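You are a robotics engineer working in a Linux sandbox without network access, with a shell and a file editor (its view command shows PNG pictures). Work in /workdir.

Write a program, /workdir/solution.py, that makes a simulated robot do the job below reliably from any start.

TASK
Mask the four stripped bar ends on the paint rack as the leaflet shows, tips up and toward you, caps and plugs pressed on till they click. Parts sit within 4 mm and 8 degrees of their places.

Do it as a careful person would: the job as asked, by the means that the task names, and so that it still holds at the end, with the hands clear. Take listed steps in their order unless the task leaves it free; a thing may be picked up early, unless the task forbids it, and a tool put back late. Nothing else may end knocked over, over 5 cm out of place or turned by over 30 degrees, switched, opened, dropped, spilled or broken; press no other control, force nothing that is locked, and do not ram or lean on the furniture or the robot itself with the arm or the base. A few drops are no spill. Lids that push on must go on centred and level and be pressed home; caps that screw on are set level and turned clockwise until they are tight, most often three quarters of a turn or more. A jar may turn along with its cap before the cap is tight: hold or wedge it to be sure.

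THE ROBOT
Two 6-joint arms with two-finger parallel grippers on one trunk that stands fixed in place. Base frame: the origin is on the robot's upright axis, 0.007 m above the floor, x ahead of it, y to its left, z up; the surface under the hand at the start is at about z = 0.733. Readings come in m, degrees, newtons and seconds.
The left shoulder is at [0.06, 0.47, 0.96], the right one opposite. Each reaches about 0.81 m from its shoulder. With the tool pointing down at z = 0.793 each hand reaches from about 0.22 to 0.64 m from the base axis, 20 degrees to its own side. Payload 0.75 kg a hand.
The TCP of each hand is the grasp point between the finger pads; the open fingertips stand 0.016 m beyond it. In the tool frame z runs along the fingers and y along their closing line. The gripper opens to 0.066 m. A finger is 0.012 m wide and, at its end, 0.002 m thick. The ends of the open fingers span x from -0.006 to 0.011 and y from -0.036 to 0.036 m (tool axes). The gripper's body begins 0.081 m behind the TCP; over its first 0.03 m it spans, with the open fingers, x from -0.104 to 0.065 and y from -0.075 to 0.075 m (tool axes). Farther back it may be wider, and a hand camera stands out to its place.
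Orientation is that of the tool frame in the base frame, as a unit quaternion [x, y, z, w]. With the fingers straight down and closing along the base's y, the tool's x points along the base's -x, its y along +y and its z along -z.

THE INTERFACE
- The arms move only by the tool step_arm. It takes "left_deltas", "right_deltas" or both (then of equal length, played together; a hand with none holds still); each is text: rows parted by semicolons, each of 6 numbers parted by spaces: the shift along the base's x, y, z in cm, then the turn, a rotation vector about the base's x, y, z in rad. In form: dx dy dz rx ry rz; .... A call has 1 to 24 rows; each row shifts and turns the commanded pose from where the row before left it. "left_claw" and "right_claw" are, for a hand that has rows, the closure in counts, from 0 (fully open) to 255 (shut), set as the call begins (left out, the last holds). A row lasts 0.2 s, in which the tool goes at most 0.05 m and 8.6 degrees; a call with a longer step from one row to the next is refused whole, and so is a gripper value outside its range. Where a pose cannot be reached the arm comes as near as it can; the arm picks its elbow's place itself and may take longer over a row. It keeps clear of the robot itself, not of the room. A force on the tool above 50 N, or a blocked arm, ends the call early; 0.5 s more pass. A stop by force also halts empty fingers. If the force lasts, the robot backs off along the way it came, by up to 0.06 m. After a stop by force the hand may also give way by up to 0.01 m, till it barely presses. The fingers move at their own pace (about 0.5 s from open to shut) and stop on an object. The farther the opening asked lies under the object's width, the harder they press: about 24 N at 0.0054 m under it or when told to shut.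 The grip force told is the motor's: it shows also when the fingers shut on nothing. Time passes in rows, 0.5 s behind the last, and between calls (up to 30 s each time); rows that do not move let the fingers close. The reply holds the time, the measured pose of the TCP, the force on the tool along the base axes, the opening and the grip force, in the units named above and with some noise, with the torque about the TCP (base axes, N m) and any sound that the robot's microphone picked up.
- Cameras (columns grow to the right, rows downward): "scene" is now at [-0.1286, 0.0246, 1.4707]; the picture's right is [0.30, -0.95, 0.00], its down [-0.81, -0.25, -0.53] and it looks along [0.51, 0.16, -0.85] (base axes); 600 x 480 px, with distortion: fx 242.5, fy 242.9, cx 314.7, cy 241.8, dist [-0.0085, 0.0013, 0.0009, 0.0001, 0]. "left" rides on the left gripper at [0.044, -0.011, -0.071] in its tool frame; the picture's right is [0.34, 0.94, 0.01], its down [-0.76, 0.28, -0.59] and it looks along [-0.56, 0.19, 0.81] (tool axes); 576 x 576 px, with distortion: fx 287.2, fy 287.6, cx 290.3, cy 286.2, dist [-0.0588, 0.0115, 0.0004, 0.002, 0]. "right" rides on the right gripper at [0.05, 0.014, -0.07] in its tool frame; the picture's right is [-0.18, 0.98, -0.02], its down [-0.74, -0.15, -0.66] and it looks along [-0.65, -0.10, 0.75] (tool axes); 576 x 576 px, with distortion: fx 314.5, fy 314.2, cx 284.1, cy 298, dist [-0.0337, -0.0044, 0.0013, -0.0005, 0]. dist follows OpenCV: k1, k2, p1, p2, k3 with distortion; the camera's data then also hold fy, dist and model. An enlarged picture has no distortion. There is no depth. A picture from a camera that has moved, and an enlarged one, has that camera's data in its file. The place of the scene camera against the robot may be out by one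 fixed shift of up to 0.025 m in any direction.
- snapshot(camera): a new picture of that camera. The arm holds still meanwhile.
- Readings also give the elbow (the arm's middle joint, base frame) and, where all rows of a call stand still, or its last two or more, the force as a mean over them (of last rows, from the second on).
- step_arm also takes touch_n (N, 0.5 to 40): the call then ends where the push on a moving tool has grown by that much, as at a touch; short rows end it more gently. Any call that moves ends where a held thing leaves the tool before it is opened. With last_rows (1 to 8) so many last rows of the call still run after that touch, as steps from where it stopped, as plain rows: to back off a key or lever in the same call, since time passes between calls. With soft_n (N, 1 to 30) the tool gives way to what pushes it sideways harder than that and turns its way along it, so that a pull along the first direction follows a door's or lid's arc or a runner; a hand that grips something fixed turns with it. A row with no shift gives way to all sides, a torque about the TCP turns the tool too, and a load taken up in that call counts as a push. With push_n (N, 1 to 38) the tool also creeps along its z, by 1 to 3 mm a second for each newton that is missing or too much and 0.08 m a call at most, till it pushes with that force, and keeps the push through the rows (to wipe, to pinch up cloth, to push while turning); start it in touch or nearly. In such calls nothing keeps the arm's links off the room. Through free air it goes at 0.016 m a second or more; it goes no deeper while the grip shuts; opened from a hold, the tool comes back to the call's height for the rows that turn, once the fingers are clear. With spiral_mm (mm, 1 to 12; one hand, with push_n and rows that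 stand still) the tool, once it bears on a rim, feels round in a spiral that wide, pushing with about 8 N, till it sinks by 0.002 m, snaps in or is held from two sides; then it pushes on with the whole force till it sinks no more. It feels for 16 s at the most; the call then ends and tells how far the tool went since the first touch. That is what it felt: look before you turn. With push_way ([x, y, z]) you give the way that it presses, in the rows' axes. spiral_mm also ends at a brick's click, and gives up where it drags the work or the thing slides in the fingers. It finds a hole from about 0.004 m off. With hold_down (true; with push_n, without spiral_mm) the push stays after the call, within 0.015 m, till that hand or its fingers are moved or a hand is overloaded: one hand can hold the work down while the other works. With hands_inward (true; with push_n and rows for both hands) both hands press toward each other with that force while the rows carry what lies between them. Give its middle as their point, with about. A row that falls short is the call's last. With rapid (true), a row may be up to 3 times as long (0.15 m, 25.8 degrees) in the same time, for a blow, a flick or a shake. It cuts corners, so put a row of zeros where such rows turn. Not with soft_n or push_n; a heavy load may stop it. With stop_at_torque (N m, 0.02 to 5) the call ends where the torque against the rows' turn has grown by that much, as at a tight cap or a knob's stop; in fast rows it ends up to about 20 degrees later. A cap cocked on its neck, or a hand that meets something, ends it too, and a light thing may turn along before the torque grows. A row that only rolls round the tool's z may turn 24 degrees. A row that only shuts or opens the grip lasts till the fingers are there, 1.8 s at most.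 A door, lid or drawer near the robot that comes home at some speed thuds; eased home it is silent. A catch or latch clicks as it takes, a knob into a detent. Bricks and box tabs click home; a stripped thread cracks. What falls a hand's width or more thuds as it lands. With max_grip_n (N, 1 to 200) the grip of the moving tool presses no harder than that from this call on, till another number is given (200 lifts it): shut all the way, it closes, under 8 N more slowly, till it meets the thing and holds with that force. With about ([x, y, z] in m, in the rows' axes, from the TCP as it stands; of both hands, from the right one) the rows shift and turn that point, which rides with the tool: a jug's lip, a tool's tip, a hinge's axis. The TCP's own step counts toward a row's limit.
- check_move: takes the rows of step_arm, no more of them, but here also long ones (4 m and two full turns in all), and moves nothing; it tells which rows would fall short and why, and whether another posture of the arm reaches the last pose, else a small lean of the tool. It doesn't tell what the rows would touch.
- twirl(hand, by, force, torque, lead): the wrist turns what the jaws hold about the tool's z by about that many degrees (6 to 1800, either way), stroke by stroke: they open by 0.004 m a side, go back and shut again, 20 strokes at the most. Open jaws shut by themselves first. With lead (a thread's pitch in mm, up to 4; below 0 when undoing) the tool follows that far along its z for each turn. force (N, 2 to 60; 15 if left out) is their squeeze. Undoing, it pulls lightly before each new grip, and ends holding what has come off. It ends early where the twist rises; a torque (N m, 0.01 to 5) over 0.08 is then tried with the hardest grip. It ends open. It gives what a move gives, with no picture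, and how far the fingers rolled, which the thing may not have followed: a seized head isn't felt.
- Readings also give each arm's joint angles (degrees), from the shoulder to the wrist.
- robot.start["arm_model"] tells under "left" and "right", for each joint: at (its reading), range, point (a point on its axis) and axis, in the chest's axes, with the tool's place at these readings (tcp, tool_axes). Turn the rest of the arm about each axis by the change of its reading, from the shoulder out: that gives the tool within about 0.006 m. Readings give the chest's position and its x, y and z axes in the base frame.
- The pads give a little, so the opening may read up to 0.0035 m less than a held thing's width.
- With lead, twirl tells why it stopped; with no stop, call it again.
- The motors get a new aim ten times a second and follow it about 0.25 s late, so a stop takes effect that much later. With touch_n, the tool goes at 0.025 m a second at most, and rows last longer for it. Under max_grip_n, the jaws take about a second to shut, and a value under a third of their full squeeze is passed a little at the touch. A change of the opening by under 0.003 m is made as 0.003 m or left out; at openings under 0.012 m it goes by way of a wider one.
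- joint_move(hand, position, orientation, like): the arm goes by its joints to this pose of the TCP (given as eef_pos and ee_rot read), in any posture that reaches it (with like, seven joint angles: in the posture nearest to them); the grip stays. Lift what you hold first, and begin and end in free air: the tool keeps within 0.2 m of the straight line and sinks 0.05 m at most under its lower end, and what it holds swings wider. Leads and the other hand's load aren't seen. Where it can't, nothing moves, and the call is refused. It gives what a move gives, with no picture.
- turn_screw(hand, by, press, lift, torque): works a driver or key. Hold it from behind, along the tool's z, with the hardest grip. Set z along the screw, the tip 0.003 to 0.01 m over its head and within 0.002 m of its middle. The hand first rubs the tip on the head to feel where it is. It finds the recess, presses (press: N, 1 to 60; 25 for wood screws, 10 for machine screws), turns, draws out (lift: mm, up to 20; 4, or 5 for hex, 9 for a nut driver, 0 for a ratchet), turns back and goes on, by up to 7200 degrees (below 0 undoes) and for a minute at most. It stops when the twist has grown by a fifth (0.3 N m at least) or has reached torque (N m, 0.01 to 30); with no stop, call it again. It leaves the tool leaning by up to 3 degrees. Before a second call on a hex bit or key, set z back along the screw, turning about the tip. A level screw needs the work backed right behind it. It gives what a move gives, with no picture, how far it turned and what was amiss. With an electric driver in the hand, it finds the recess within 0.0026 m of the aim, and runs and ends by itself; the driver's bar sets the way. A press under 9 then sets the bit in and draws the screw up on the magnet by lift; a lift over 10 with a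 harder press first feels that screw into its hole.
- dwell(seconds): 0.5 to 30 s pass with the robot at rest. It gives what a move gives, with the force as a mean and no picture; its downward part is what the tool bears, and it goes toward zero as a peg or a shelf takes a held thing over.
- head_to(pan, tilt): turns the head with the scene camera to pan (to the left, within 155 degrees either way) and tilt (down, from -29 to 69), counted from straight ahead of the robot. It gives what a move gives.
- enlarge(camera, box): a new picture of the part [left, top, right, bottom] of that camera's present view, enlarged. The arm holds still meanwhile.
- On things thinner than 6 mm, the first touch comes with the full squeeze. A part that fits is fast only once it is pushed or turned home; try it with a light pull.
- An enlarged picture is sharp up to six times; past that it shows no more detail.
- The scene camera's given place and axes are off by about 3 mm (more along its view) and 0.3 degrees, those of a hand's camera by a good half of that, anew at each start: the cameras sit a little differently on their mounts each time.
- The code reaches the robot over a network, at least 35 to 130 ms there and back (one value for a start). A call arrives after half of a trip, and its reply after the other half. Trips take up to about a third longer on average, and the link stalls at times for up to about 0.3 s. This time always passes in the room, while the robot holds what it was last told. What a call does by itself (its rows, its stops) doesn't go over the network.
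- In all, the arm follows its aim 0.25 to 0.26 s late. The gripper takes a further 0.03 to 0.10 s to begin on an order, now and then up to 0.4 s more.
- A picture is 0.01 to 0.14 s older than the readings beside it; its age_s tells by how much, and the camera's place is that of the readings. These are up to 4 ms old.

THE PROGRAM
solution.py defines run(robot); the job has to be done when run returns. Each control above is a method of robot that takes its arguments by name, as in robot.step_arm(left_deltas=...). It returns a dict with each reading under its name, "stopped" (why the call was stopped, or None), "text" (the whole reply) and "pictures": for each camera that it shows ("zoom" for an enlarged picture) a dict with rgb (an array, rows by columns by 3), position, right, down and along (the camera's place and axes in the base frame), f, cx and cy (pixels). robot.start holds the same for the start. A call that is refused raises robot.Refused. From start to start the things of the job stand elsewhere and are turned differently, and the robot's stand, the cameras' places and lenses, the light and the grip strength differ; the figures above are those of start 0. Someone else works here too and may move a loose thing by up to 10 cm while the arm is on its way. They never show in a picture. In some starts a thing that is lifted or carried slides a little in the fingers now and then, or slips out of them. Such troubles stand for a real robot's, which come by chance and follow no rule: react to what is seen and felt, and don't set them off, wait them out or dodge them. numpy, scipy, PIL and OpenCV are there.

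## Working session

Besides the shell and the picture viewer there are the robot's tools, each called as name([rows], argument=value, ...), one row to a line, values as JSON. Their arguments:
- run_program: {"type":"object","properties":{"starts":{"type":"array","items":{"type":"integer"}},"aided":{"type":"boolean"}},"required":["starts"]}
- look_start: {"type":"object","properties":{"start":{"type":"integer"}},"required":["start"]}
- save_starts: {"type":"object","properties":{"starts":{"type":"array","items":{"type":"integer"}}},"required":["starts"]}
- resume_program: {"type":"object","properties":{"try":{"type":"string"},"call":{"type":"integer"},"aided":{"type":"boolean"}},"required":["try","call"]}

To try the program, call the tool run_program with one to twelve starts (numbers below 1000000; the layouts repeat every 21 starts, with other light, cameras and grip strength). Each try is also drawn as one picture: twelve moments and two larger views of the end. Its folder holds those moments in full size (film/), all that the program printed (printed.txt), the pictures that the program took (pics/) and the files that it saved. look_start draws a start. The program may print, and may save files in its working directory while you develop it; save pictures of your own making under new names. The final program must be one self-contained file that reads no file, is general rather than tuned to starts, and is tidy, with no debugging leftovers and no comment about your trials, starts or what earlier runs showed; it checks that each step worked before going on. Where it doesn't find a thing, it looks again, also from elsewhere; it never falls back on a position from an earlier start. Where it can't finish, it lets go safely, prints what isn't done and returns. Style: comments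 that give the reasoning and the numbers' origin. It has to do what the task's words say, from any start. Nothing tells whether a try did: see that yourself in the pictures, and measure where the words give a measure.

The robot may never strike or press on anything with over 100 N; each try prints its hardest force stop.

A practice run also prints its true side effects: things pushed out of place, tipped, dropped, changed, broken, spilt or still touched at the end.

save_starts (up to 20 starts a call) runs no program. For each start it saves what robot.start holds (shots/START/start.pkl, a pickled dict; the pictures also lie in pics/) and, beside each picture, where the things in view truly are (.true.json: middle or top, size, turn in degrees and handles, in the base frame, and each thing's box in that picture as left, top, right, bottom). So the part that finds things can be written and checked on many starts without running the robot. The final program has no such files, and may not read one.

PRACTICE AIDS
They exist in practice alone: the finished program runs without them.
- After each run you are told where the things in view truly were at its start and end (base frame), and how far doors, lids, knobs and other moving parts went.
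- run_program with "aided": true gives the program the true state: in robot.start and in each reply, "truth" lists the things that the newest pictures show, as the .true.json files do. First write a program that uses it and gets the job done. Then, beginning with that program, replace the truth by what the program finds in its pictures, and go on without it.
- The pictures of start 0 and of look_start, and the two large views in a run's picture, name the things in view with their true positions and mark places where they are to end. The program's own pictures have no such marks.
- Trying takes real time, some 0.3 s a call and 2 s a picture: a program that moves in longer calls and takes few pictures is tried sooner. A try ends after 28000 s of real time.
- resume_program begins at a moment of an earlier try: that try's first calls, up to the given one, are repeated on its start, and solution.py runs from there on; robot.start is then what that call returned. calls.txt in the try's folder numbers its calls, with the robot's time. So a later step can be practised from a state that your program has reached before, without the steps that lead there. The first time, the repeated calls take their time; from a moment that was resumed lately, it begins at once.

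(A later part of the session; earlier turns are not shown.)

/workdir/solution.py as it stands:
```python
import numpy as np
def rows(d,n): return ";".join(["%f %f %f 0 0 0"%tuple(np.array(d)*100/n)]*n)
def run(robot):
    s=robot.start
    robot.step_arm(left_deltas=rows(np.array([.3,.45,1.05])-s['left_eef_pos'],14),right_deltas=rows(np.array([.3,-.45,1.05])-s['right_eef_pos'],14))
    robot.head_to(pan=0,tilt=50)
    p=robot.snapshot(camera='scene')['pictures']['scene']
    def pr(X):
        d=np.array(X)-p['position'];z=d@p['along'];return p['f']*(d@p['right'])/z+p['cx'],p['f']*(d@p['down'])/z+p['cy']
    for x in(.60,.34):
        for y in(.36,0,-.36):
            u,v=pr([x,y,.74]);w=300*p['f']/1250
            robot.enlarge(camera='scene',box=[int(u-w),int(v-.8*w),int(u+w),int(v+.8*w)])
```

run_program(starts=[0,1,2,3,4,5,6,7,8,9])

```text
start 0: the program ran to its end; ended at 5 s after 9 calls; force stops 0; side effects: none; picture: runs/005_start0/film.png
truly, at the start (base frame, m): wooden spindle middle [0.477, 0.197, 0.77], turned -17.0 degrees; masking collar middle [0.247, 0.393, 0.738], turned 27.0 degrees; stripped bar end middle [0.471, 0.433, 0.755], turned -172.0 degrees; wooden spindle middle [0.535, 0.507, 0.77], turned -45.0 degrees; masking collar middle [0.309, -0.102, 0.738], turned -66.0 degrees; stripped bar end middle [0.479, 0.366, 0.755], turned -163.0 degrees; wooden spindle middle [0.462, 0.096, 0.77], turned 179.0 degrees; masking collar middle [0.421, 0.221, 0.738], turned 52.0 degrees; stripped bar end middle [0.318, 0.243, 0.755], turned -107.0 degrees; wooden spindle middle [0.34, -0.053, 0.77], turned -74.0 degrees; masking collar middle [0.396, -0.133, 0.738], turned -38.0 degrees; stripped bar end middle [0.52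, -0.068, 0.755], turned 174.0 degrees; masking cap middle [0.273, 0.47, 0.741], turned 168.0 degrees; masking plug middle [0.576, 0.023, 0.752], turned -91.0 degrees; masking cap middle [0.289, -0.011, 0.741], turned 15.0 degrees; masking plug middle [0.53, 0.012, 0.752], turned 173.0 degrees
truly, at the end (base frame, m): wooden spindle middle [0.477, 0.197, 0.77], turned -17.0 degrees; masking collar middle [0.247, 0.393, 0.738], turned 27.0 degrees; stripped bar end middle [0.471, 0.433, 0.755], turned -172.0 degrees; wooden spindle middle [0.535, 0.507, 0.77], turned -45.0 degrees; masking collar middle [0.309, -0.102, 0.738], turned -66.0 degrees; stripped bar end middle [0.479, 0.366, 0.755], turned -163.0 degrees; wooden spindle middle [0.462, 0.096, 0.77], turned 179.0 degrees; masking collar middle [0.421, 0.221, 0.738], turned 52.0 degrees; stripped bar end middle [0.318, 0.243, 0.755], turned -107.0 degrees; wooden spindle middle [0.34, -0.053, 0.77], turned -74.0 degrees; masking collar middle [0.396, -0.133, 0.738], turned -38.0 degrees; stripped bar end middle [0.52, -0.068, 0.755], turned 174.0 degrees; masking cap middle [0.273, 0.47, 0.741], turned 168.0 degrees; masking plug middle [0.576, 0.023, 0.752], turned -91.0 degrees; masking cap middle [0.289, -0.011, 0.741], turned 15.0 degrees; masking plug middle [0.53, 0.012, 0.752], turned 173.0 degrees

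start 1: the program ran to its end; ended at 5 s after 9 calls; force stops 0; side effects: none; picture: runs/005_start1/film.png
truly, at the start (base frame, m): wooden spindle middle [0.621, 0.413, 0.775], turned -107.0 degrees; masking collar middle [0.493, 0.056, 0.745], turned 154.0 degrees; stripped bar end middle [0.471, 0.345, 0.761], turned 175.0 degrees; wooden spindle middle [0.475, 0.199, 0.775], turned -11.0 degrees; masking collar middle [0.369, -0.152, 0.745], turned -90.0 degrees; stripped bar end middle [0.276, 0.138, 0.761], turned -95.0 degrees; wooden spindle middle [0.416, -0.243, 0.775], turned -38.0 degrees; masking collar middle [0.323, -0.2, 0.745], turned -65.0 degrees; stripped bar end middle [0.499, 0.275, 0.761], turned 17.0 degrees; wooden spindle middle [0.348, 0.136, 0.775], turned 141.0 degrees; masking collar middle [0.406, 0.092, 0.745], turned -89.0 degrees; stripped bar end middle [0.537, -0.049, 0.761], turned -8.0 degrees; masking cap middle [0.359, 0.265, 0.749], turned 95.0 degrees; masking plug middle [0.578, -0.117, 0.758], turned -131.0 degrees; masking cap middle [0.296, 0.358, 0.749], turned 90.0 degrees; masking plug middle [0.536, -0.127, 0.758], turned -36.0 degrees
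truly, at the end (base frame, m): wooden spindle middle [0.621, 0.413, 0.775], turned -107.0 degrees; masking collar middle [0.493, 0.056, 0.745], turned 154.0 degrees; stripped bar end middle [0.471, 0.345, 0.761], turned 175.0 degrees; wooden spindle middle [0.475, 0.199, 0.775], turned -11.0 degrees; masking collar middle [0.369, -0.152, 0.745], turned -90.0 degrees; stripped bar end middle [0.276, 0.138, 0.761], turned -95.0 degrees; wooden spindle middle [0.416, -0.243, 0.775], turned -38.0 degrees; masking collar middle [0.323, -0.2, 0.745], turned -65.0 degrees; stripped bar end middle [0.499, 0.275, 0.761], turned 17.0 degrees; wooden spindle middle [0.348, 0.136, 0.775], turned 141.0 degrees; masking collar middle [0.406, 0.092, 0.745], turned -89.0 degrees; stripped bar end middle [0.537, -0.049, 0.761], turned -8.0 degrees; masking cap middle [0.359, 0.265, 0.749], turned 95.0 degrees; masking plug middle [0.578, -0.117, 0.758], turned -131.0 degrees; masking cap middle [0.296, 0.358, 0.749], turned 90.0 degrees; masking plug middle [0.536, -0.127, 0.758], turned -36.0 degrees

start 2: the program ran to its end; ended at 5 s after 9 calls; force stops 0; side effects: none; picture: runs/005_start2/film.png
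truly, at the start (base frame, m): wooden spindle middle [0.314, 0.245, 0.77], turned 38.0 degrees; masking collar middle [0.529, -0.008, 0.741], turned 127.0 degrees; stripped bar end middle [0.56, 0.305, 0.756], turned -171.0 degrees; wooden spindle middle [0.698, 0.301, 0.77], turned 176.0 degrees; masking collar middle [0.366, -0.164, 0.741], turned 105.0 degrees; stripped bar end middle [0.572, 0.209, 0.756], turned -179.0 degrees; wooden spindle middle [0.347, -0.265, 0.77], turned 69.0 degrees; masking collar middle [0.462, -0.262, 0.741], turned -163.0 degrees; stripped bar end middle [0.581, -0.146, 0.756], turned 169.0 degrees; wooden spindle middle [0.463, -0.197, 0.77], turned 145.0 degrees; masking collar middle [0.561, 0.148, 0.741], turned -79.0 degrees; stripped bar end middle [0.591, -0.223, 0.756], turned 176.0 degrees; masking cap middle [0.445, 0.06, 0.744], turned -155.0 degrees; masking plug middle [0.334, 0.098, 0.754], turned 4.0 degrees; masking cap middle [0.547, -0.066, 0.744], turned -37.0 degrees; masking plug middle [0.345, 0.056, 0.754], turned -92.0 degrees
truly, at the end (base frame, m): wooden spindle middle [0.314, 0.245, 0.77], turned 38.0 degrees; masking collar middle [0.529, -0.008, 0.741], turned 127.0 degrees; stripped bar end middle [0.56, 0.305, 0.756], turned -171.0 degrees; wooden spindle middle [0.698, 0.301, 0.77], turned 176.0 degrees; masking collar middle [0.366, -0.164, 0.741], turned 105.0 degrees; stripped bar end middle [0.572, 0.209, 0.756], turned -179.0 degrees; wooden spindle middle [0.347, -0.265, 0.77], turned 69.0 degrees; masking collar middle [0.462, -0.262, 0.741], turned -163.0 degrees; stripped bar end middle [0.581, -0.146, 0.756], turned 169.0 degrees; wooden spindle middle [0.463, -0.197, 0.77], turned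 145.0 degrees; masking collar middle [0.561, 0.148, 0.741], turned -79.0 degrees; stripped bar end middle [0.591, -0.223, 0.756], turned 176.0 degrees; masking cap middle [0.445, 0.06, 0.744], turned -155.0 degrees; masking plug middle [0.334, 0.098, 0.754], turned 4.0 degrees; masking cap middle [0.547, -0.066, 0.744], turned -37.0 degrees; masking plug middle [0.345, 0.056, 0.754], turned -92.0 degrees

start 3: the program ran to its end; ended at 5 s after 9 calls; force stops 0; side effects: none; picture: runs/005_start3/film.png
truly, at the start (base frame, m): wooden spindle middle [0.352, 0.179, 0.784], turned -127.0 degrees; masking collar middle [0.418, -0.23, 0.754], turned 101.0 degrees; stripped bar end middle [0.593, 0.113, 0.769], turned 178.0 degrees; wooden spindle middle [0.496, -0.209, 0.784], turned 159.0 degrees; masking collar middle [0.495, -0.028, 0.754], turned -85.0 degrees; stripped bar end middle [0.584, 0.037, 0.769], turned 164.0 degrees; wooden spindle middle [0.449, -0.447, 0.784], turned 128.0 degrees; masking collar middle [0.361, -0.317, 0.754], turned -163.0 degrees; stripped bar end middle [0.508, -0.291, 0.769], turned -171.0 degrees; wooden spindle middle [0.405, -0.054, 0.784], turned 26.0 degrees; masking collar middle [0.393, 0.136, 0.754], turned 161.0 degrees; stripped bar end middle [0.491, -0.363, 0.769], turned 164.0 degrees; masking cap middle [0.418, 0.229, 0.757], turned 86.0 degrees; masking plug middle [0.345, -0.026, 0.767], turned -173.0 degrees; masking cap middle [0.524, 0.165, 0.757], turned 59.0 degrees; masking plug middle [0.339, -0.069, 0.767], turned 142.0 degrees
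truly, at the end (base frame, m): wooden spindle middle [0.352, 0.179, 0.784], turned -127.0 degrees; masking collar middle [0.418, -0.23, 0.754], turned 101.0 degrees; stripped bar end middle [0.593, 0.113, 0.769], turned 178.0 degrees; wooden spindle middle [0.496, -0.209, 0.784], turned 159.0 degrees; masking collar middle [0.495, -0.028, 0.754], turned -85.0 degrees; stripped bar end middle [0.584, 0.037, 0.769], turned 164.0 degrees; wooden spindle middle [0.449, -0.447, 0.784], turned 128.0 degrees; masking collar middle [0.361, -0.317, 0.754], turned -163.0 degrees; stripped bar end middle [0.508, -0.291, 0.769], turned -171.0 degrees; wooden spindle middle [0.405, -0.054, 0.784], turned 26.0 degrees; masking collar middle [0.393, 0.136, 0.754], turned 161.0 degrees; stripped bar end middle [0.491, -0.363, 0.769], turned 164.0 degrees; masking cap middle [0.418, 0.229, 0.757], turned 86.0 degrees; masking plug middle [0.345, -0.026, 0.767], turned -173.0 degrees; masking cap middle [0.524, 0.165, 0.757], turned 59.0 degrees; masking plug middle [0.339, -0.069, 0.767], turned 142.0 degrees

start 4: the program ran to its end; ended at 5 s after 9 calls; force stops 0; side effects: none; picture: runs/005_start4/film.png
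truly, at the start (base frame, m): wooden spindle middle [0.466, 0.162, 0.776], turned -73.0 degrees; masking collar middle [0.412, -0.039, 0.746], turned -91.0 degrees; stripped bar end middle [0.576, 0.122, 0.762], turned 152.0 degrees; wooden spindle middle [0.402, 0.171, 0.776], turned 76.0 degrees; masking collar middle [0.48, -0.042, 0.746], turned -133.0 degrees; stripped bar end middle [0.563, 0.028, 0.762], turned 155.0 degrees; wooden spindle middle [0.427, -0.416, 0.776], turned -24.0 degrees; masking collar middle [0.438, -0.229, 0.746], turned 1.0 degrees; stripped bar end middle [0.492, -0.294, 0.762], turned 180.0 degrees; wooden spindle middle [0.426, -0.184, 0.776], turned 21.0 degrees; masking collar middle [0.407, -0.143, 0.746], turned -55.0 degrees; stripped bar end middle [0.472, -0.375, 0.762], turned 166.0 degrees; masking cap middle [0.472, -0.118, 0.749], turned 96.0 degrees; masking plug middle [0.354, 0.044, 0.759], turned 128.0 degrees; masking cap middle [0.314, -0.299, 0.749], turned 33.0 degrees; masking plug middle [0.338, 0.002, 0.759], turned -89.0 degrees
truly, at the end (base frame, m): wooden spindle middle [0.466, 0.162, 0.776], turned -73.0 degrees; masking collar middle [0.412, -0.039, 0.746], turned -91.0 degrees; stripped bar end middle [0.576, 0.122, 0.762], turned 152.0 degrees; wooden spindle middle [0.402, 0.171, 0.776], turned 76.0 degrees; masking collar middle [0.48, -0.042, 0.746], turned -133.0 degrees; stripped bar end middle [0.563, 0.028, 0.762], turned 155.0 degrees; wooden spindle middle [0.427, -0.416, 0.776], turned -24.0 degrees; masking collar middle [0.438, -0.229, 0.746], turned 1.0 degrees; stripped bar end middle [0.492, -0.294, 0.762], turned 180.0 degrees; wooden spindle middle [0.426, -0.184, 0.776],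 turned 21.0 degrees; masking collar middle [0.407, -0.143, 0.746], turned -55.0 degrees; stripped bar end middle [0.472, -0.375, 0.762], turned 166.0 degrees; masking cap middle [0.472, -0.118, 0.749], turned 96.0 degrees; masking plug middle [0.354, 0.044, 0.759], turned 128.0 degrees; masking cap middle [0.314, -0.299, 0.749], turned 33.0 degrees; masking plug middle [0.338, 0.002, 0.759], turned -89.0 degrees

start 5: the program ran to its end; ended at 5 s after 9 calls; force stops 0; side effects: none; picture: runs/005_start5/film.png
truly, at the start (base frame, m): wooden spindle middle [0.329, 0.268, 0.777], turned -139.0 degrees; masking collar middle [0.468, 0.184, 0.747], turned 175.0 degrees; stripped bar end middle [0.559, 0.353, 0.762], turned 179.0 degrees; wooden spindle middle [0.397, 0.426, 0.777], turned 120.0 degrees; masking collar middle [0.541, 0.051, 0.747], turned 153.0 degrees; stripped bar end middle [0.556, 0.28, 0.762], turned 168.0 degrees; wooden spindle middle [0.467, 0.139, 0.777], turned -157.0 degrees; masking collar middle [0.365, -0.127, 0.747], turned -124.0 degrees; stripped bar end middle [0.584, -0.076, 0.762], turned 180.0 degrees; wooden spindle middle [0.454, -0.087, 0.777], turned 42.0 degrees; masking collar middle [0.411, 0.236, 0.747], turned -170.0 degrees; stripped bar end middle [0.427, 0.064, 0.762], turned -90.0 degrees; masking cap middle [0.511, 0.22, 0.75], turned -131.0 degrees; masking plug middle [0.659, -0.126, 0.76], turned -87.0 degrees; masking cap middle [0.566, -0.019, 0.75], turned -41.0 degrees; masking plug middle [0.618, -0.139, 0.76], turned 4.0 degrees
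truly, at the end (base frame, m): wooden spindle middle [0.329, 0.268, 0.777], turned -139.0 degrees; masking collar middle [0.468, 0.184, 0.747], turned 175.0 degrees; stripped bar end middle [0.559, 0.353, 0.762], turned 179.0 degrees; wooden spindle middle [0.397, 0.426, 0.777], turned 120.0 degrees; masking collar middle [0.541, 0.051, 0.747], turned 153.0 degrees; stripped bar end middle [0.556, 0.28, 0.762], turned 168.0 degrees; wooden spindle middle [0.467, 0.139, 0.777], turned -157.0 degrees; masking collar middle [0.365, -0.127, 0.747], turned -124.0 degrees; stripped bar end middle [0.584, -0.076, 0.762], turned 180.0 degrees; wooden spindle middle [0.454, -0.087, 0.777], turned 42.0 degrees; masking collar middle [0.411, 0.236, 0.747], turned -170.0 degrees; stripped bar end middle [0.427, 0.064, 0.762], turned -90.0 degrees; masking cap middle [0.511, 0.22, 0.75], turned -131.0 degrees; masking plug middle [0.659, -0.126, 0.76], turned -87.0 degrees; masking cap middle [0.566, -0.019, 0.75], turned -41.0 degrees; masking plug middle [0.618, -0.139, 0.76], turned 4.0 degrees

start 6: the program ran to its end; ended at 5 s after 9 calls; force stops 0; side effects: none; picture: runs/005_start6/film.png
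truly, at the start (base frame, m): wooden spindle middle [0.336, 0.1, 0.78], turned 65.0 degrees; masking collar middle [0.517, -0.122, 0.747], turned -109.0 degrees; stripped bar end middle [0.551, 0.15, 0.765], turned 174.0 degrees; wooden spindle middle [0.423, 0.136, 0.78], turned 173.0 degrees; masking collar middle [0.322, -0.222, 0.747], turned 147.0 degrees; stripped bar end middle [0.573, 0.087, 0.765], turned -177.0 degrees; wooden spindle middle [0.394, -0.189, 0.78], turned 169.0 degrees; masking collar middle [0.321, -0.323, 0.747], turned -79.0 degrees; stripped bar end middle [0.53, -0.26, 0.765], turned 158.0 degrees; wooden spindle middle [0.518, -0.446, 0.78], turned -28.0 degrees; masking collar middle [0.471, -0.057, 0.747], turned -151.0 degrees; stripped bar end middle [0.53, -0.362, 0.765], turned -174.0 degrees; masking cap middle [0.394, 0.033, 0.751], turned 132.0 degrees; masking plug middle [0.297, -0.012, 0.762], turned -94.0 degrees; masking cap middle [0.477, -0.184, 0.751], turned 14.0 degrees; masking plug middle [0.295, -0.06, 0.762], turned -157.0 degrees
truly, at the end (base frame, m): wooden spindle middle [0.336, 0.1, 0.78], turned 65.0 degrees; masking collar middle [0.517, -0.122, 0.747], turned -109.0 degrees; stripped bar end middle [0.551, 0.15, 0.765], turned 174.0 degrees; wooden spindle middle [0.423, 0.136, 0.78], turned 173.0 degrees; masking collar middle [0.322, -0.222, 0.747], turned 147.0 degrees; stripped bar end middle [0.573, 0.087, 0.765], turned -177.0 degrees; wooden spindle middle [0.394, -0.189, 0.78], turned 169.0 degrees; masking collar middle [0.321, -0.323, 0.747], turned -79.0 degrees; stripped bar end middle [0.53, -0.26, 0.765], turned 158.0 degrees; wooden spindle middle [0.518, -0.446, 0.78], turned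 -28.0 degrees; masking collar middle [0.471, -0.057, 0.747], turned -151.0 degrees; stripped bar end middle [0.53, -0.362, 0.765], turned -174.0 degrees; masking cap middle [0.394, 0.033, 0.751], turned 132.0 degrees; masking plug middle [0.297, -0.012, 0.762], turned -94.0 degrees; masking cap middle [0.477, -0.184, 0.751], turned 14.0 degrees; masking plug middle [0.295, -0.06, 0.762], turned -157.0 degrees

start 7: the program ran to its end; ended at 6 s after 9 calls; force stops 0; side effects: none; picture: runs/005_start7/film.png
truly, at the start (base frame, m): wooden spindle middle [0.446, 0.133, 0.769], turned 172.0 degrees; masking collar middle [0.394, -0.039, 0.738], turned -133.0 degrees; stripped bar end middle [0.314, -0.099, 0.754], turned 98.0 degrees; wooden spindle middle [0.652, 0.055, 0.769], turned 56.0 degrees; masking collar middle [0.337, 0.265, 0.738], turned -100.0 degrees; stripped bar end middle [0.557, 0.158, 0.754], turned -175.0 degrees; wooden spindle middle [0.536, 0.111, 0.769], turned -53.0 degrees; masking collar middle [0.415, -0.191, 0.738], turned 60.0 degrees; stripped bar end middle [0.557, -0.19, 0.754], turned 176.0 degrees; wooden spindle middle [0.502, -0.325, 0.769], turned 131.0 degrees; masking collar middle [0.459, -0.092, 0.738], turned 178.0 degrees; stripped bar end middle [0.54, -0.247, 0.754], turned 179.0 degrees; masking cap middle [0.477, 0.015, 0.741], turned -145.0 degrees; masking plug middle [0.494, 0.221, 0.752], turned -68.0 degrees; masking cap middle [0.369, 0.186, 0.741], turned -124.0 degrees; masking plug middle [0.54, 0.219, 0.752], turned 116.0 degrees
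truly, at the end (base frame, m): wooden spindle middle [0.446, 0.133, 0.769], turned 172.0 degrees; masking collar middle [0.394, -0.039, 0.738], turned -133.0 degrees; stripped bar end middle [0.314, -0.099, 0.754], turned 98.0 degrees; wooden spindle middle [0.652, 0.055, 0.769], turned 56.0 degrees; masking collar middle [0.337, 0.265, 0.738], turned -100.0 degrees; stripped bar end middle [0.557, 0.158, 0.754], turned -175.0 degrees; wooden spindle middle [0.536, 0.111, 0.769], turned -53.0 degrees; masking collar middle [0.415, -0.191, 0.738], turned 60.0 degrees; stripped bar end middle [0.557, -0.19, 0.754], turned 176.0 degrees; wooden spindle middle [0.502, -0.325, 0.769], turned 131.0 degrees; masking collar middle [0.459, -0.092, 0.738], turned 178.0 degrees; stripped bar end middle [0.54, -0.247, 0.754], turned 179.0 degrees; masking cap middle [0.477, 0.015, 0.741], turned -145.0 degrees; masking plug middle [0.494, 0.221, 0.752], turned -68.0 degrees; masking cap middle [0.369, 0.186, 0.741], turned -124.0 degrees; masking plug middle [0.54, 0.219, 0.752], turned 116.0 degrees

start 8: the program ran to its end; ended at 6 s after 9 calls; force stops 0; side effects: none; picture: runs/005_start8/film.png
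truly, at the start (base frame, m): wooden spindle middle [0.374, -0.019, 0.773], turned 139.0 degrees; masking collar middle [0.63, -0.054, 0.74], turned -25.0 degrees; stripped bar end middle [0.532, 0.158, 0.757], turned 8.0 degrees; wooden spindle middle [0.373, 0.061, 0.773], turned 153.0 degrees; masking collar middle [0.354, 0.105, 0.74], turned -103.0 degrees; stripped bar end middle [0.287, -0.067, 0.757], turned -87.0 degrees; wooden spindle middle [0.465, -0.15, 0.773], turned -60.0 degrees; masking collar middle [0.506, -0.347, 0.74], turned -12.0 degrees; stripped bar end middle [0.543, -0.211, 0.757], turned 177.0 degrees; wooden spindle middle [0.404, -0.33, 0.773], turned 93.0 degrees; masking collar middle [0.484, 0.074, 0.74], turned -145.0 degrees; stripped bar end middle [0.529, -0.275, 0.757], turned -167.0 degrees; masking cap middle [0.306, 0.128, 0.744], turned -16.0 degrees; masking plug middle [0.461, 0.224, 0.755], turned 164.0 degrees; masking cap middle [0.321, 0.234, 0.744], turned -166.0 degrees; masking plug middle [0.508, 0.221, 0.755], turned 110.0 degrees
truly, at the end (base frame, m): wooden spindle middle [0.374, -0.019, 0.773], turned 139.0 degrees; masking collar middle [0.63, -0.054, 0.74], turned -25.0 degrees; stripped bar end middle [0.532, 0.158, 0.757], turned 8.0 degrees; wooden spindle middle [0.373, 0.061, 0.773], turned 153.0 degrees; masking collar middle [0.354, 0.105, 0.74], turned -103.0 degrees; stripped bar end middle [0.287, -0.067, 0.757], turned -87.0 degrees; wooden spindle middle [0.465, -0.15, 0.773], turned -60.0 degrees; masking collar middle [0.506, -0.347, 0.74], turned -12.0 degrees; stripped bar end middle [0.543, -0.211, 0.757], turned 177.0 degrees; wooden spindle middle [0.404, -0.33, 0.773], turned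 93.0 degrees; masking collar middle [0.484, 0.074, 0.74], turned -145.0 degrees; stripped bar end middle [0.529, -0.275, 0.757], turned -167.0 degrees; masking cap middle [0.306, 0.128, 0.744], turned -16.0 degrees; masking plug middle [0.461, 0.224, 0.755], turned 164.0 degrees; masking cap middle [0.321, 0.234, 0.744], turned -166.0 degrees; masking plug middle [0.508, 0.221, 0.755], turned 110.0 degrees

start 9: the program ran to its end; ended at 5 s after 9 calls; force stops 0; side effects: none; picture: runs/005_start9/film.png
truly, at the start (base frame, m): wooden spindle middle [0.422, 0.294, 0.776], turned 132.0 degrees; masking collar middle [0.702, 0.25, 0.745], turned -99.0 degrees; stripped bar end middle [0.56, 0.276, 0.761], turned 157.0 degrees; wooden spindle middle [0.43, 0.131, 0.776], turned 147.0 degrees; masking collar middle [0.518, 0.077, 0.745], turned -67.0 degrees; stripped bar end middle [0.49, -0.151, 0.761], turned 171.0 degrees; wooden spindle middle [0.504, -0.096, 0.776], turned 162.0 degrees; masking collar middle [0.453, 0.042, 0.745], turned 162.0 degrees; stripped bar end middle [0.328, 0.184, 0.761], turned -90.0 degrees; wooden spindle middle [0.365, -0.01, 0.776], turned -173.0 degrees; masking collar middle [0.277, -0.008, 0.745], turned -15.0 degrees; stripped bar end middle [0.512, -0.215, 0.761], turned 169.0 degrees; masking cap middle [0.422, -0.036, 0.748], turned 180.0 degrees; masking plug middle [0.616, 0.15, 0.758], turned 72.0 degrees; masking cap middle [0.633, 0.045, 0.748], turned 21.0 degrees; masking plug middle [0.575, 0.17, 0.758], turned -72.0 degrees
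truly, at the end (base frame, m): wooden spindle middle [0.422, 0.294, 0.776], turned 132.0 degrees; masking collar middle [0.702, 0.25, 0.745], turned -99.0 degrees; stripped bar end middle [0.56, 0.276, 0.761], turned 157.0 degrees; wooden spindle middle [0.43, 0.131, 0.776], turned 147.0 degrees; masking collar middle [0.518, 0.077, 0.745], turned -67.0 degrees; stripped bar end middle [0.49, -0.151, 0.761], turned 171.0 degrees; wooden spindle middle [0.504, -0.096, 0.776], turned 162.0 degrees; masking collar middle [0.453, 0.042, 0.745], turned 162.0 degrees; stripped bar end middle [0.328, 0.184, 0.761], turned -90.0 degrees; wooden spindle middle [0.365, -0.01, 0.776], turned -173.0 degrees; masking collar middle [0.277, -0.008, 0.745], turned -15.0 degrees; stripped bar end middle [0.512, -0.215, 0.761], turned 169.0 degrees; masking cap middle [0.422, -0.036, 0.748], turned 180.0 degrees; masking plug middle [0.616, 0.15, 0.758], turned 72.0 degrees; masking cap middle [0.633, 0.045, 0.748], turned 21.0 degrees; masking plug middle [0.575, 0.17, 0.758], turned -72.0 degrees
```

```bash
cd /workdir; mkdir -p data; for s in 0 1 2 3 4 5 6 7 8 9; do cp -r runs/005_start$s/pics data/survey$s; done
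cat > tools/util.py <<'EOF'
import json, cv2, numpy as np, glob
def load(f):
    p=json.load(open(f[:-4]+'.json')); p={k:(np.array(v) if isinstance(v,list) else v) for k,v in p.items()}
    p['rgb']=cv2.imread(f)[:,:,::-1].copy(); return p
def proj(p,X):
    d=np.asarray(X)-p['position']; z=d@p['along']; x=d@p['right']/z; y=d@p['down']/z
    if 'dist' in p:
        k1,k2,p1,p2,k3=p['dist']; r2=x*x+y*y; g=1+k1*r2+k2*r2*r2
        x,y=x*g+2*p1*x*y+p2*(r2+2*x*x),y*g+p1*(r2+2*y*y)+2*p2*x*y
    return np.stack([p['f']*x+p['cx'],p.get('fy',p['f'])*y+p['cy']],-1)
def ortho(ps,z,res=0.002,xr=(0.18,0.86),yr=(-0.58,0.62)):
    xs=np.arange(xr[1],xr[0],-res); ys=np.arange(yr[1],yr[0],-res)
    X=np.stack([*np.meshgrid(xs,ys,indexing='ij'),np.full((len(xs),len(ys)),z)],-1)
    out=np.zeros(X.shape,np.uint8); best=np.zeros(X.shape[:2])
    for p in ps:
        uv=proj(p,X).astype(np.float32); h,w=p['rgb'].shape[:2]
        m=np.minimum(np.minimum(uv[...,0],w-uv[...,0]),np.minimum(uv[...,1],h-uv[...,1]))
        im=cv2.remap(cv2.GaussianBlur(p['rgb'],(0,0),res*400),uv[...,0],uv[...,1],cv2.INTER_LINEAR)
        k=m>best; out[k]=im[k]; best[k]=m[k]
    return out,xs,ys
EOF
python3 - <<'EOF'
import sys; sys.path.insert(0,'tools')
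from util import *
ims=[]
for s in range(10):
    ps=[load(f) for f in sorted(glob.glob(f'data/survey{s}/*zoom.png'))]
    t=json.load(open(f'shots/{s}/pics/000_scene.true.json'))['things']
    res=.0024
    o,xs,ys=ortho(ps,t[0]['foot_top_z'][0]+.008,res)
    px=lambda x,y:(int(round((ys[0]-y)/res)),int(round((xs[0]-x)/res)))
    for sy in(.47,-.47):
        for r in(.6,.72): cv2.circle(o,px(.06,sy),int(r/res),(255,255,0) if sy>0 else (0,255,255),1)
    cv2.putText(o,str(s),(3,20),0,0.7,(0,255,255),2)
    ims.append(o)
ims+=[0*o]*2
cv2.imwrite('tmp/a.png',np.vstack([np.hstack(ims[i:i+3]) for i in range(0,12,3)])[:,:,::-1])
EOF
```

```text
(no output)
```

View /workdir/tmp/a.png

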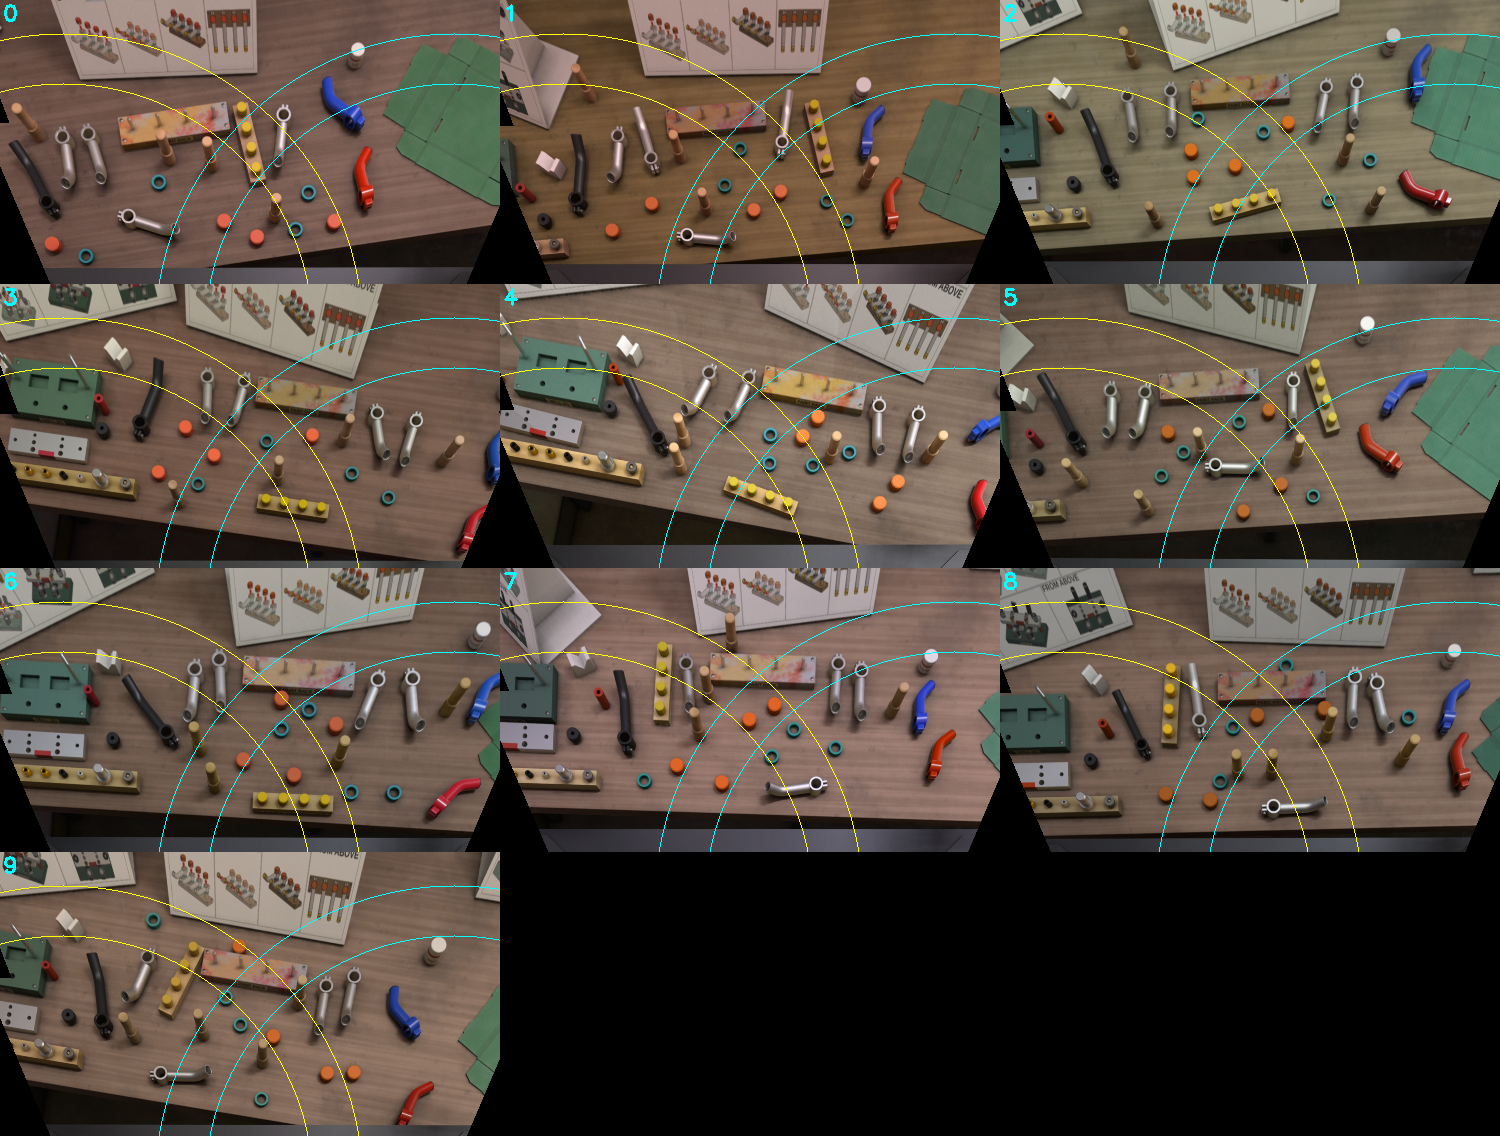

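```bash
cd /workdir; cat > tools/boxfit.py <<'EOF'
from util import *
from scipy.spatial.transform import Rotation as Ro
from scipy.optimize import least_squares
import itertools
SG=np.array(list(itertools.product((-.5,.5),repeat=3)))
def corners(t):
    return np.array(t['centre'])+(SG*t['size'])@Ro.from_euler('z',t['yaw'],degrees=True).as_matrix().T
def moved(p,x):
    q=dict(p); R=Ro.from_rotvec(x[3:]).as_matrix()
    q['position']=p['position']+x[:3]
    for k in('right','down','along'): q[k]=R@p[k]
    return q
def res(x,p,T):
    q=moved(p,x); o=[]
    for t in T:
        uv=proj(q,corners(t)); o+=list(np.r_[uv.min(0),uv.max(0)]-t['box'])
    return np.array(o)
if __name__=='__main__':
    np.set_printoptions(precision=1,suppress=True,linewidth=160)
    for s in range(12):
        o=''
        for c in('scene','left','right'):
            p=load(f'shots/{s}/pics/000_{c}.png'); T=[t for t in json.load(open(f'shots/{s}/pics/000_{c}.true.json'))['things'] if 'box' in t and t['tilt']==0]
            if len(T)<4: continue
            r=least_squares(res,np.zeros(6),args=(p,T))
            o+=f" {c} n{len(T)} rms {res(np.zeros(6),p,T).std():.1f}->{r.fun.std():.2f} {r.x[:3]*1000} {np.degrees(r.x[3:])}"
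        print(s,o)
EOF
PYTHONPATH=tools python3 tools/boxfit.py
```

```text
Traceback (most recent call last):
  File "/workdir/tools/boxfit.py", line 1, in <module>
    from util import *
  File "/workdir/tools/util.py", line 1, in <module>
    import json, cv2, numpy as np, glob
ModuleNotFoundError: No module named 'cv2'
```

```bash
cd /workdir; echo $PYTHONPATH; python3 tools/boxfit.py; python3 -c "import matplotlib" ; python3 -c "import numba"; python3 --version; which gcc
```

```text
0  scene n12 rms 2.2->1.72 [  5.4 -33.9 -10. ] [1.2 0.1 0.3] left n5 rms 8.8->6.33 [ 4.3 16.7 12.1] [-1.1  0.8  2.1] right n9 rms 11.0->7.71 [37.4 11.1 28.2] [-1.1  5.6  2.6]
1  scene n12 rms 3.4->1.45 [-1.9  8.8  3.6] [0.2 0.6 0. ] left n7 rms 9.3->6.06 [-11.  -15.7   8.6] [ 0.9 -1.9  2. ] right n9 rms 8.4->5.43 [11.3  0.7  8.8] [ 0.   1.8 -1.9]
2  scene n12 rms 2.8->1.47 [-25.8  -4.6  -3.4] [ 0.6 -0.7  0.2] left n6 rms 8.3->3.89 [10.4 -2.6  9. ] [0.5 2.5 4.5] right n10 rms 21.0->6.16 [  7.8 -43.2  12.3] [7.7 3.1 2.9]
3  scene n12 rms 3.6->1.52 [25.1 -9.7  8.7] [ 0.1  1.  -0.1] left n10 rms 7.8->4.99 [-1.5 -1.9  7.2] [ 0.5 -1.5 -1.1] right n10 rms 5.4->4.82 [12.7 -4.1  8.2] [0.2 1.9 0.4]
4  scene n12 rms 1.6->1.45 [-16.4 -34.9   9.8] [1.1 0.5 0.7] left n10 rms 14.1->11.61 [13.5 12.1 25.3] [-0.9  1.7  1.5] right n9 rms 7.0->5.57 [13.   6.5 14.3] [-1.7  1.3  0.9]
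5  scene n11 rms 2.0->1.49 [ 31.9 -13.1  18.1] [0.6 1.7 0.8] left n8 rms 47.3->9.09 [21.7 12.  21.3] [-5.5  5.8  0.3] right n6 rms 11.3->7.76 [ 35.4 -11.4  35.4] [-1.2  6.7  2.5]
6  scene n12 rms 1.5->1.47 [  6.2 -11.4   7.4] [0.5 0.6 0.2] left n7 rms 24.9->13.79 [20. 37. 25.] [-7.6  5.4  0.6] right n11 rms 13.5->4.55 [ 2.6 -6.9 11.5] [2.8 0.9 0.7]
7  scene n12 rms 2.0->1.67 [-5.5  5.4  9. ] [-0.9  0.8 -0.2] left n12 rms 7.9->6.19 [ 2.1 10.8  8.6] [-3.6  1.7 -0.5] right n9 rms 14.8->9.50 [ 32.2 -28.9  32.4] [2.5 4.6 2.6]
8  scene n12 rms 2.3->1.70 [ 44.  -10.3  43.9] [1.  3.6 0.9] left n9 rms 13.0->4.32 [41.3 11.3 25. ] [-0.7 10.1  1.8] right n11 rms 24.6->5.24 [12.4 13.5 20.5] [ 3.2  2.6 -2.6]
9  scene n12 rms 1.6->1.17 [26.9  8.3 36.9] [-0.5  2.4 -0.4] left n8 rms 18.7->8.80 [ 65.7 -61.6  78.6] [ 8.6 12.4  3.1] right n7 rms 11.9->8.18 [ 44.5 -31.4  42.8] [2.6 4.1 2.8]
10  scene n10 rms 3.1->1.62 [ 16.1 -23.1  17. ] [0.2 1.8 0.1] left n9 rms 19.6->13.92 [-1.6 61.5 15.3] [-6.7 -2.6 -2.5] right n7 rms 13.7->10.32 [108.5 -39.3  52.3] [ 1.  16.1  2.1]
11  scene n12 rms 1.8->1.56 [41.8 16.2 29.3] [-0.6  2.5 -0. ] left n10 rms 11.9->3.91 [14.2  0.6 12.6] [-4.2  2.7 -0.3] right n9 rms 10.1->4.03 [18.5  9.7 24.3] [-1.6  3.8  2. ]
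Python 3.13.15Traceback (most recent call last):
  File "<string>", line 1, in <module>
    import matplotlib
ModuleNotFoundError: No module named 'matplotlib'
Traceback (most recent call last):
  File "<string>", line 1, in <module>
    import numba
ModuleNotFoundError: No module named 'numba'
which: no gcc in (/usr/local/sbin:/usr/local/bin:/usr/sbin:/usr/bin:/sbin:/bin)
```

```bash
cd /workdir; python3 - <<'EOF'
s=open('tools/boxfit.py').read()
s=s.replace("""    return np.array(t['centre'])+(SG*t['size'])@Ro.from_euler('z',t['yaw'],degrees=True).as_matrix().T
""","""    a=np.linspace(0,2*np.pi,48,endpoint=False); d,_,h=t['size']; r=d/2
    ring=lambda r,z:np.c_[r*np.cos(a),r*np.sin(a),0*a+z]
    if 'spindle' in t['name']: P=[ring(r,-h/2),ring(r,-h*.1),ring(r*.76,h*.47),ring(r*.62,h/2)]
    else: P=[ring(r,-h/2),ring(r,h/2)]
    return np.array(t['centre'])+np.vstack(P)
""").replace("t['tilt']==0]","t['tilt']==0 and 'plug' not in t['name']]")
open('tools/boxfit.py','w').write(s)
EOF
python3 tools/boxfit.py
```

```text
0  scene n10 rms 1.6->0.81 [ -1.9 -27.4 -19.6] [ 0.8 -0.6  0.2] left n5 rms 6.1->2.87 [-3.6 13.2  3.2] [-0.4 -0.7  1.9] right n7 rms 8.1->5.42 [ 8.3  9.8 11.4] [-1.1  0.6  2.5]
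1  scene n10 rms 3.1->0.34 [-9.8 10.3 -9.6] [ 0.  -0.3  0. ] left n7 rms 6.9->1.74 [-10.5  -1.5  -5.5] [-1.3 -2.1  2. ] right n7 rms 6.8->2.41 [-1.7  7.1 -2.8] [-1.2 -1.2 -2. ]
2  scene n10 rms 2.3->0.65 [-27.8  -2.3 -19.1] [ 0.4 -1.4  0.1] left n4 rms 8.9->1.11 [14.  -3.6  6.1] [0.1 3.  5.1] right n8 rms 20.0->4.35 [ 25.2 -20.3  21. ] [5.4 5.8 1.7]
3  scene n10 rms 3.3->0.36 [ 13.1 -16.4  -9.5] [ 0.4 -0.3  0.2] left n8 rms 6.8->3.31 [-12.3  -1.2  -6.5] [ 0.2 -3.9 -1.2] right n8 rms 2.0->1.39 [ 6.  -3.6  2.2] [0.3 0.6 0.3]
4  scene n10 rms 0.4->0.34 [ -7.4 -11.2  -1. ] [-0.1  0.5 -0.2] left n8 rms 11.8->9.64 [-23.2  24.5  -6.1] [-2.7 -6.5  0. ] right n8 rms 4.3->2.41 [-7.3 -3.8 -1.4] [-0.  -2.4  1.2]
5  scene n10 rms 1.4->0.30 [12.5  2.6 -4.6] [-0.1 -0.1  0.3] left n8 rms 42.4->6.63 [40.5 11.  18.3] [-5.7  8.8  0.7] right n4 rms 11.1->6.69 [  3.1 -25.4   7.9] [1.3 0.2 2.9]
6  scene n10 rms 0.8->0.29 [ -0.2  -8.3 -15.7] [ 0.2 -0.6  0.1] left n5 rms 22.6->11.18 [  20.4 -124.6   51.8] [15.4  6.   7.8] right n9 rms 10.7->1.90 [-10.5   4.1  -0.1] [ 1.6 -1.3  0.3]
7  scene n10 rms 1.2->0.46 [-5.5 -2.2 -1.6] [-0.3  0.4 -0.1] left n10 rms 6.3->3.88 [-8.2 20.2 -7.6] [-4.7 -0.3 -1. ] right n8 rms 10.9->6.30 [ 35.5 -29.5  22.9] [2.8 4.7 2.7]
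8  scene n10 rms 1.7->0.48 [23.   9.4 14.4] [0.2 1.6 0.1] left n7 rms 11.8->0.54 [3.8 7.7 2.8] [-0.1  3.4  2. ] right n9 rms 23.8->2.47 [-6.1  3.5  2.5] [ 4.9 -0.3 -2.4]
9  scene n10 rms 1.1->0.39 [10.7  0.3 -5.3] [-0.1  0.  -0. ] left n6 rms 15.9->7.95 [ 34.5 -29.5  53.9] [3.8 7.5 2.9] right n7 rms 9.8->6.29 [ 22.5 -36.3  18.5] [3.6 0.8 2.7]
10  scene n10 rms 2.7->0.39 [  0.6 -25.4 -10.9] [0.3 0.  0.2] left n7 rms 16.9->13.01 [-21.2  52.9   0.5] [-5.5 -6.7 -2.4] right n7 rms 11.1->9.13 [ 64.8 -46.3  24.8] [2.4 9.9 2.5]
11  scene n10 rms 0.9->0.37 [11.3  9.8 -6.8] [ 0.  -0.4 -0.2] left n8 rms 11.8->0.54 [-6.3 -3.4  2.2] [-3.5 -1.  -0.5] right n8 rms 7.8->1.20 [ -3.1 -10.3  -2.3] [ 1.3 -0.   2.4]
```

```bash
cd /workdir; mkdir -p dev; cat > dev/kin.py <<'EOF'
import numpy as np, pickle
from scipy.spatial.transform import Rotation as Ro
SH={'left':np.array([.06,.47,.96]),'right':np.array([.06,-.47,.96])}
SG={'left':np.array([-1,1,1,-1,1,-1.]),'right':np.ones(6)}
LO=np.radians([-175,-104,2,-175,-105,-175]);HI=np.radians([175,70,178,175,126,175])
def Rz(a): c,s=np.cos(a),np.sin(a); return np.array([[c,-s,0],[s,c,0],[0,0,1.]])
def Ry(a): c,s=np.cos(a),np.sin(a); return np.array([[c,0,s],[0,1.,0],[-s,0,c]])
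def Rx(a): c,s=np.cos(a),np.sin(a); return np.array([[1.,0,0],[0,c,-s],[0,s,c]])
def chain(h,q):
    S=SH[h];R1=Rz(q[0]);R2=R1@Ry(q[1]);E=S+R2@[.0595,0,.3];R3=R2@Ry(q[2]);W=E+.3*R3[:,2]
    R4=R3@Rz(q[3]);R5=R4@Ry(q[4]);R6=R5@Rz(q[5]);p=W+.2*R6[:,2]
    return p,R6,np.array([S,S,E,W,W,W]),np.array([R1[:,2],R2[:,1],R3[:,1],R4[:,2],R5[:,1],R6[:,2]])
def fk(h,q): return chain(h,q)[:2]
def jac(h,q):
    p,R,P,A=chain(h,q); return np.vstack([np.cross(A,p-P).T,A.T])
def ik(h,p,R,flip=False):
    w=p-.2*R[:,2]-SH[h];a1=np.arctan2(w[1],w[0]);r=np.hypot(w[0],w[1]);d=np.hypot(r,w[2]);L=np.hypot(.0595,.3);b=np.arctan2(.0595,.3)
    c=(d*d-L*L-.09)/(2*L*.3)
    if abs(c)>1: return None
    e=np.arccos(c);a2=np.arctan2(r,w[2])-np.arctan2(.3*np.sin(e),L+.3*c)-b;a3=e+b
    M=(Rz(a1)@Ry(a2+a3)).T@R;s=-1 if flip else 1
    q=np.array([a1,a2,a3,np.arctan2(s*M[1,2],s*M[0,2]),s*np.arccos(np.clip(M[2,2],-1,1)),np.arctan2(s*M[2,1],-s*M[2,0])])
    return q if (q>LO).all() and (q<HI).all() else None
def qof(r,h):
    q=np.radians(np.array(r[h+'_joint angles'])[[0,1,3,4,5,6]])*SG[h]
    p,R=fk(h,q);J=jac(h,q)
    e=np.r_[np.array(r[h+'_eef_pos'])-p,Ro.from_matrix(Ro.from_quat(r[h+'_ee_rot']).as_matrix()@R.T).as_rotvec()]
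    W=np.array([1/1e-4]*3+[1/2e-3]*3)
    return q+np.linalg.lstsq(np.vstack([J*W[:,None],np.eye(6)/1.75e-3]),np.r_[e*W,np.zeros(6)],rcond=None)[0]
def tool(az,tilt,roll=0): return Rz(az)@Ry(np.pi-tilt)@Rz(roll)
class Dev:
    def __init__(s,robot): s.robot=robot;s.r=robot.start;s.log=[('start',{},{k:v for k,v in robot.start.items() if k!='pictures'})]
    def call(s,name,**k):
        r=getattr(s.robot,name)(**k)
        if 'clock' in r: s.r=r
        s.log.append((name,k,{k:v for k,v in r.items() if k!='pictures'})); return r
    def save(s): pickle.dump(s.log,open('log.pkl','wb'))
    def pose(s,h): return np.array(s.r[h+'_eef_pos']),Ro.from_quat(s.r[h+'_ee_rot']).as_matrix()
    def path(s,h,poses,**k):
        rows=[];p0,R0=s.pose(h)
        for p,R in poses:
            rows.append(' '.join('%.5f'%v for v in np.r_[(p-p0)*100,Ro.from_matrix(R@R0.T).as_rotvec()]));p0,R0=p,R
        rows.append('0 0 0 0 0 0')
        for i in range(0,len(rows),24):
            r=s.call('step_arm',**{h+'_deltas':';'.join(rows[i:i+24])},**k)
            if r['stopped']: break
        return r
    def goq(s,h,q,**k):
        q0=qof(s.r,h);n=int(max(np.abs(q-q0)[:3].sum()*.75/.045,np.abs(q-q0).sum()/.14))+1
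        return s.path(h,[fk(h,q0+(q-q0)*(i+1)/n) for i in range(n)],**k)
    def line(s,h,p,R=None,step=.03,**k):
        p0,R0=s.pose(h);R=R0 if R is None else R;v=Ro.from_matrix(R@R0.T).as_rotvec();n=int(max(np.linalg.norm(p-p0)/step,np.linalg.norm(v)/.12))+1
        return s.path(h,[(p0+(p-p0)*(i+1)/n,Ro.from_rotvec(v*(i+1)/n).as_matrix()@R0) for i in range(n)],**k)
def pr(p,X):
    d=np.array(X)-p['position'];z=d@p['along'];return p['f']*(d@p['right'])/z+p['cx'],p['f']*(d@p['down'])/z+p['cy']
EOF
cat dev/kin.py - > solution.py <<'EOF'
def run(robot):
    D=Dev(robot);rng=np.random.default_rng(1)
    park={h:ik(h,np.array([.3,y,1.05]),tool(0,0)) for h,y in(('left',.45),('right',-.45))}
    for h in park: D.goq(h,park[h])
    D.call('head_to',pan=0,tilt=50)
    p=D.call('snapshot',camera='scene')['pictures']['scene']
    def zoom(X,F):
        u,v=pr(p,X);w=300*p['f']/F
        D.call('enlarge',camera='scene',box=[int(u-w),int(v-.8*w),int(u+w),int(v+.8*w)])
    for x in(.9,.60,.34):
        for y in(.36,0,-.36): zoom([x,y,.74],1250)
    for h,sy in(('left',1),('right',-1)):
        for flip in(0,1):
            n=0
            while n<(24 if not flip else 18):
                X=np.array([rng.uniform(.33,.58),sy*rng.uniform(-.12,.33),rng.uniform(.89,.95)])
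                az=np.arctan2(*(X-SH[h])[[1,0]])+rng.uniform(-.5,.5)
                q=ik(h,X,tool(az,rng.uniform(0,.55) if not flip else rng.uniform(.3,1.),rng.uniform(-.8,.8) if not flip else sy*rng.uniform(2.2,3.1)))
                if q is None or q[2]<.5 or abs(q[3])>1.2 or (flip and q[5]*sy<0): continue
                n+=1;D.goq(h,q);D.call('snapshot',camera=h)
        X=np.array([.42,sy*.05,.93]);v=X+[0,0,.08]-p['position'];v/=np.linalg.norm(v)
        z=np.array([.3,-sy*.8,0]);z-=v*(z@v);z/=np.linalg.norm(z)
        for k,R in enumerate((np.c_[v,np.cross(z,v),z],np.c_[np.cross(v,z),v,z],np.c_[-np.cross(v,z),-v,z])):
            q=ik(h,X+[0,0,.1],R)
            if q is None: print('no',k);continue
            D.goq(h,q);zoom(D.pose(h)[0]-.09*z,1200)
            if k==0:
                D.line(h,D.pose(h)[0],**{h+'_claw':170});zoom(D.pose(h)[0]-.09*z,1200);D.call('snapshot',camera=h);D.line(h,D.pose(h)[0],**{h+'_claw':0})
        D.goq(h,park[h])
    D.save()
EOF
```

```text
(no output)
```

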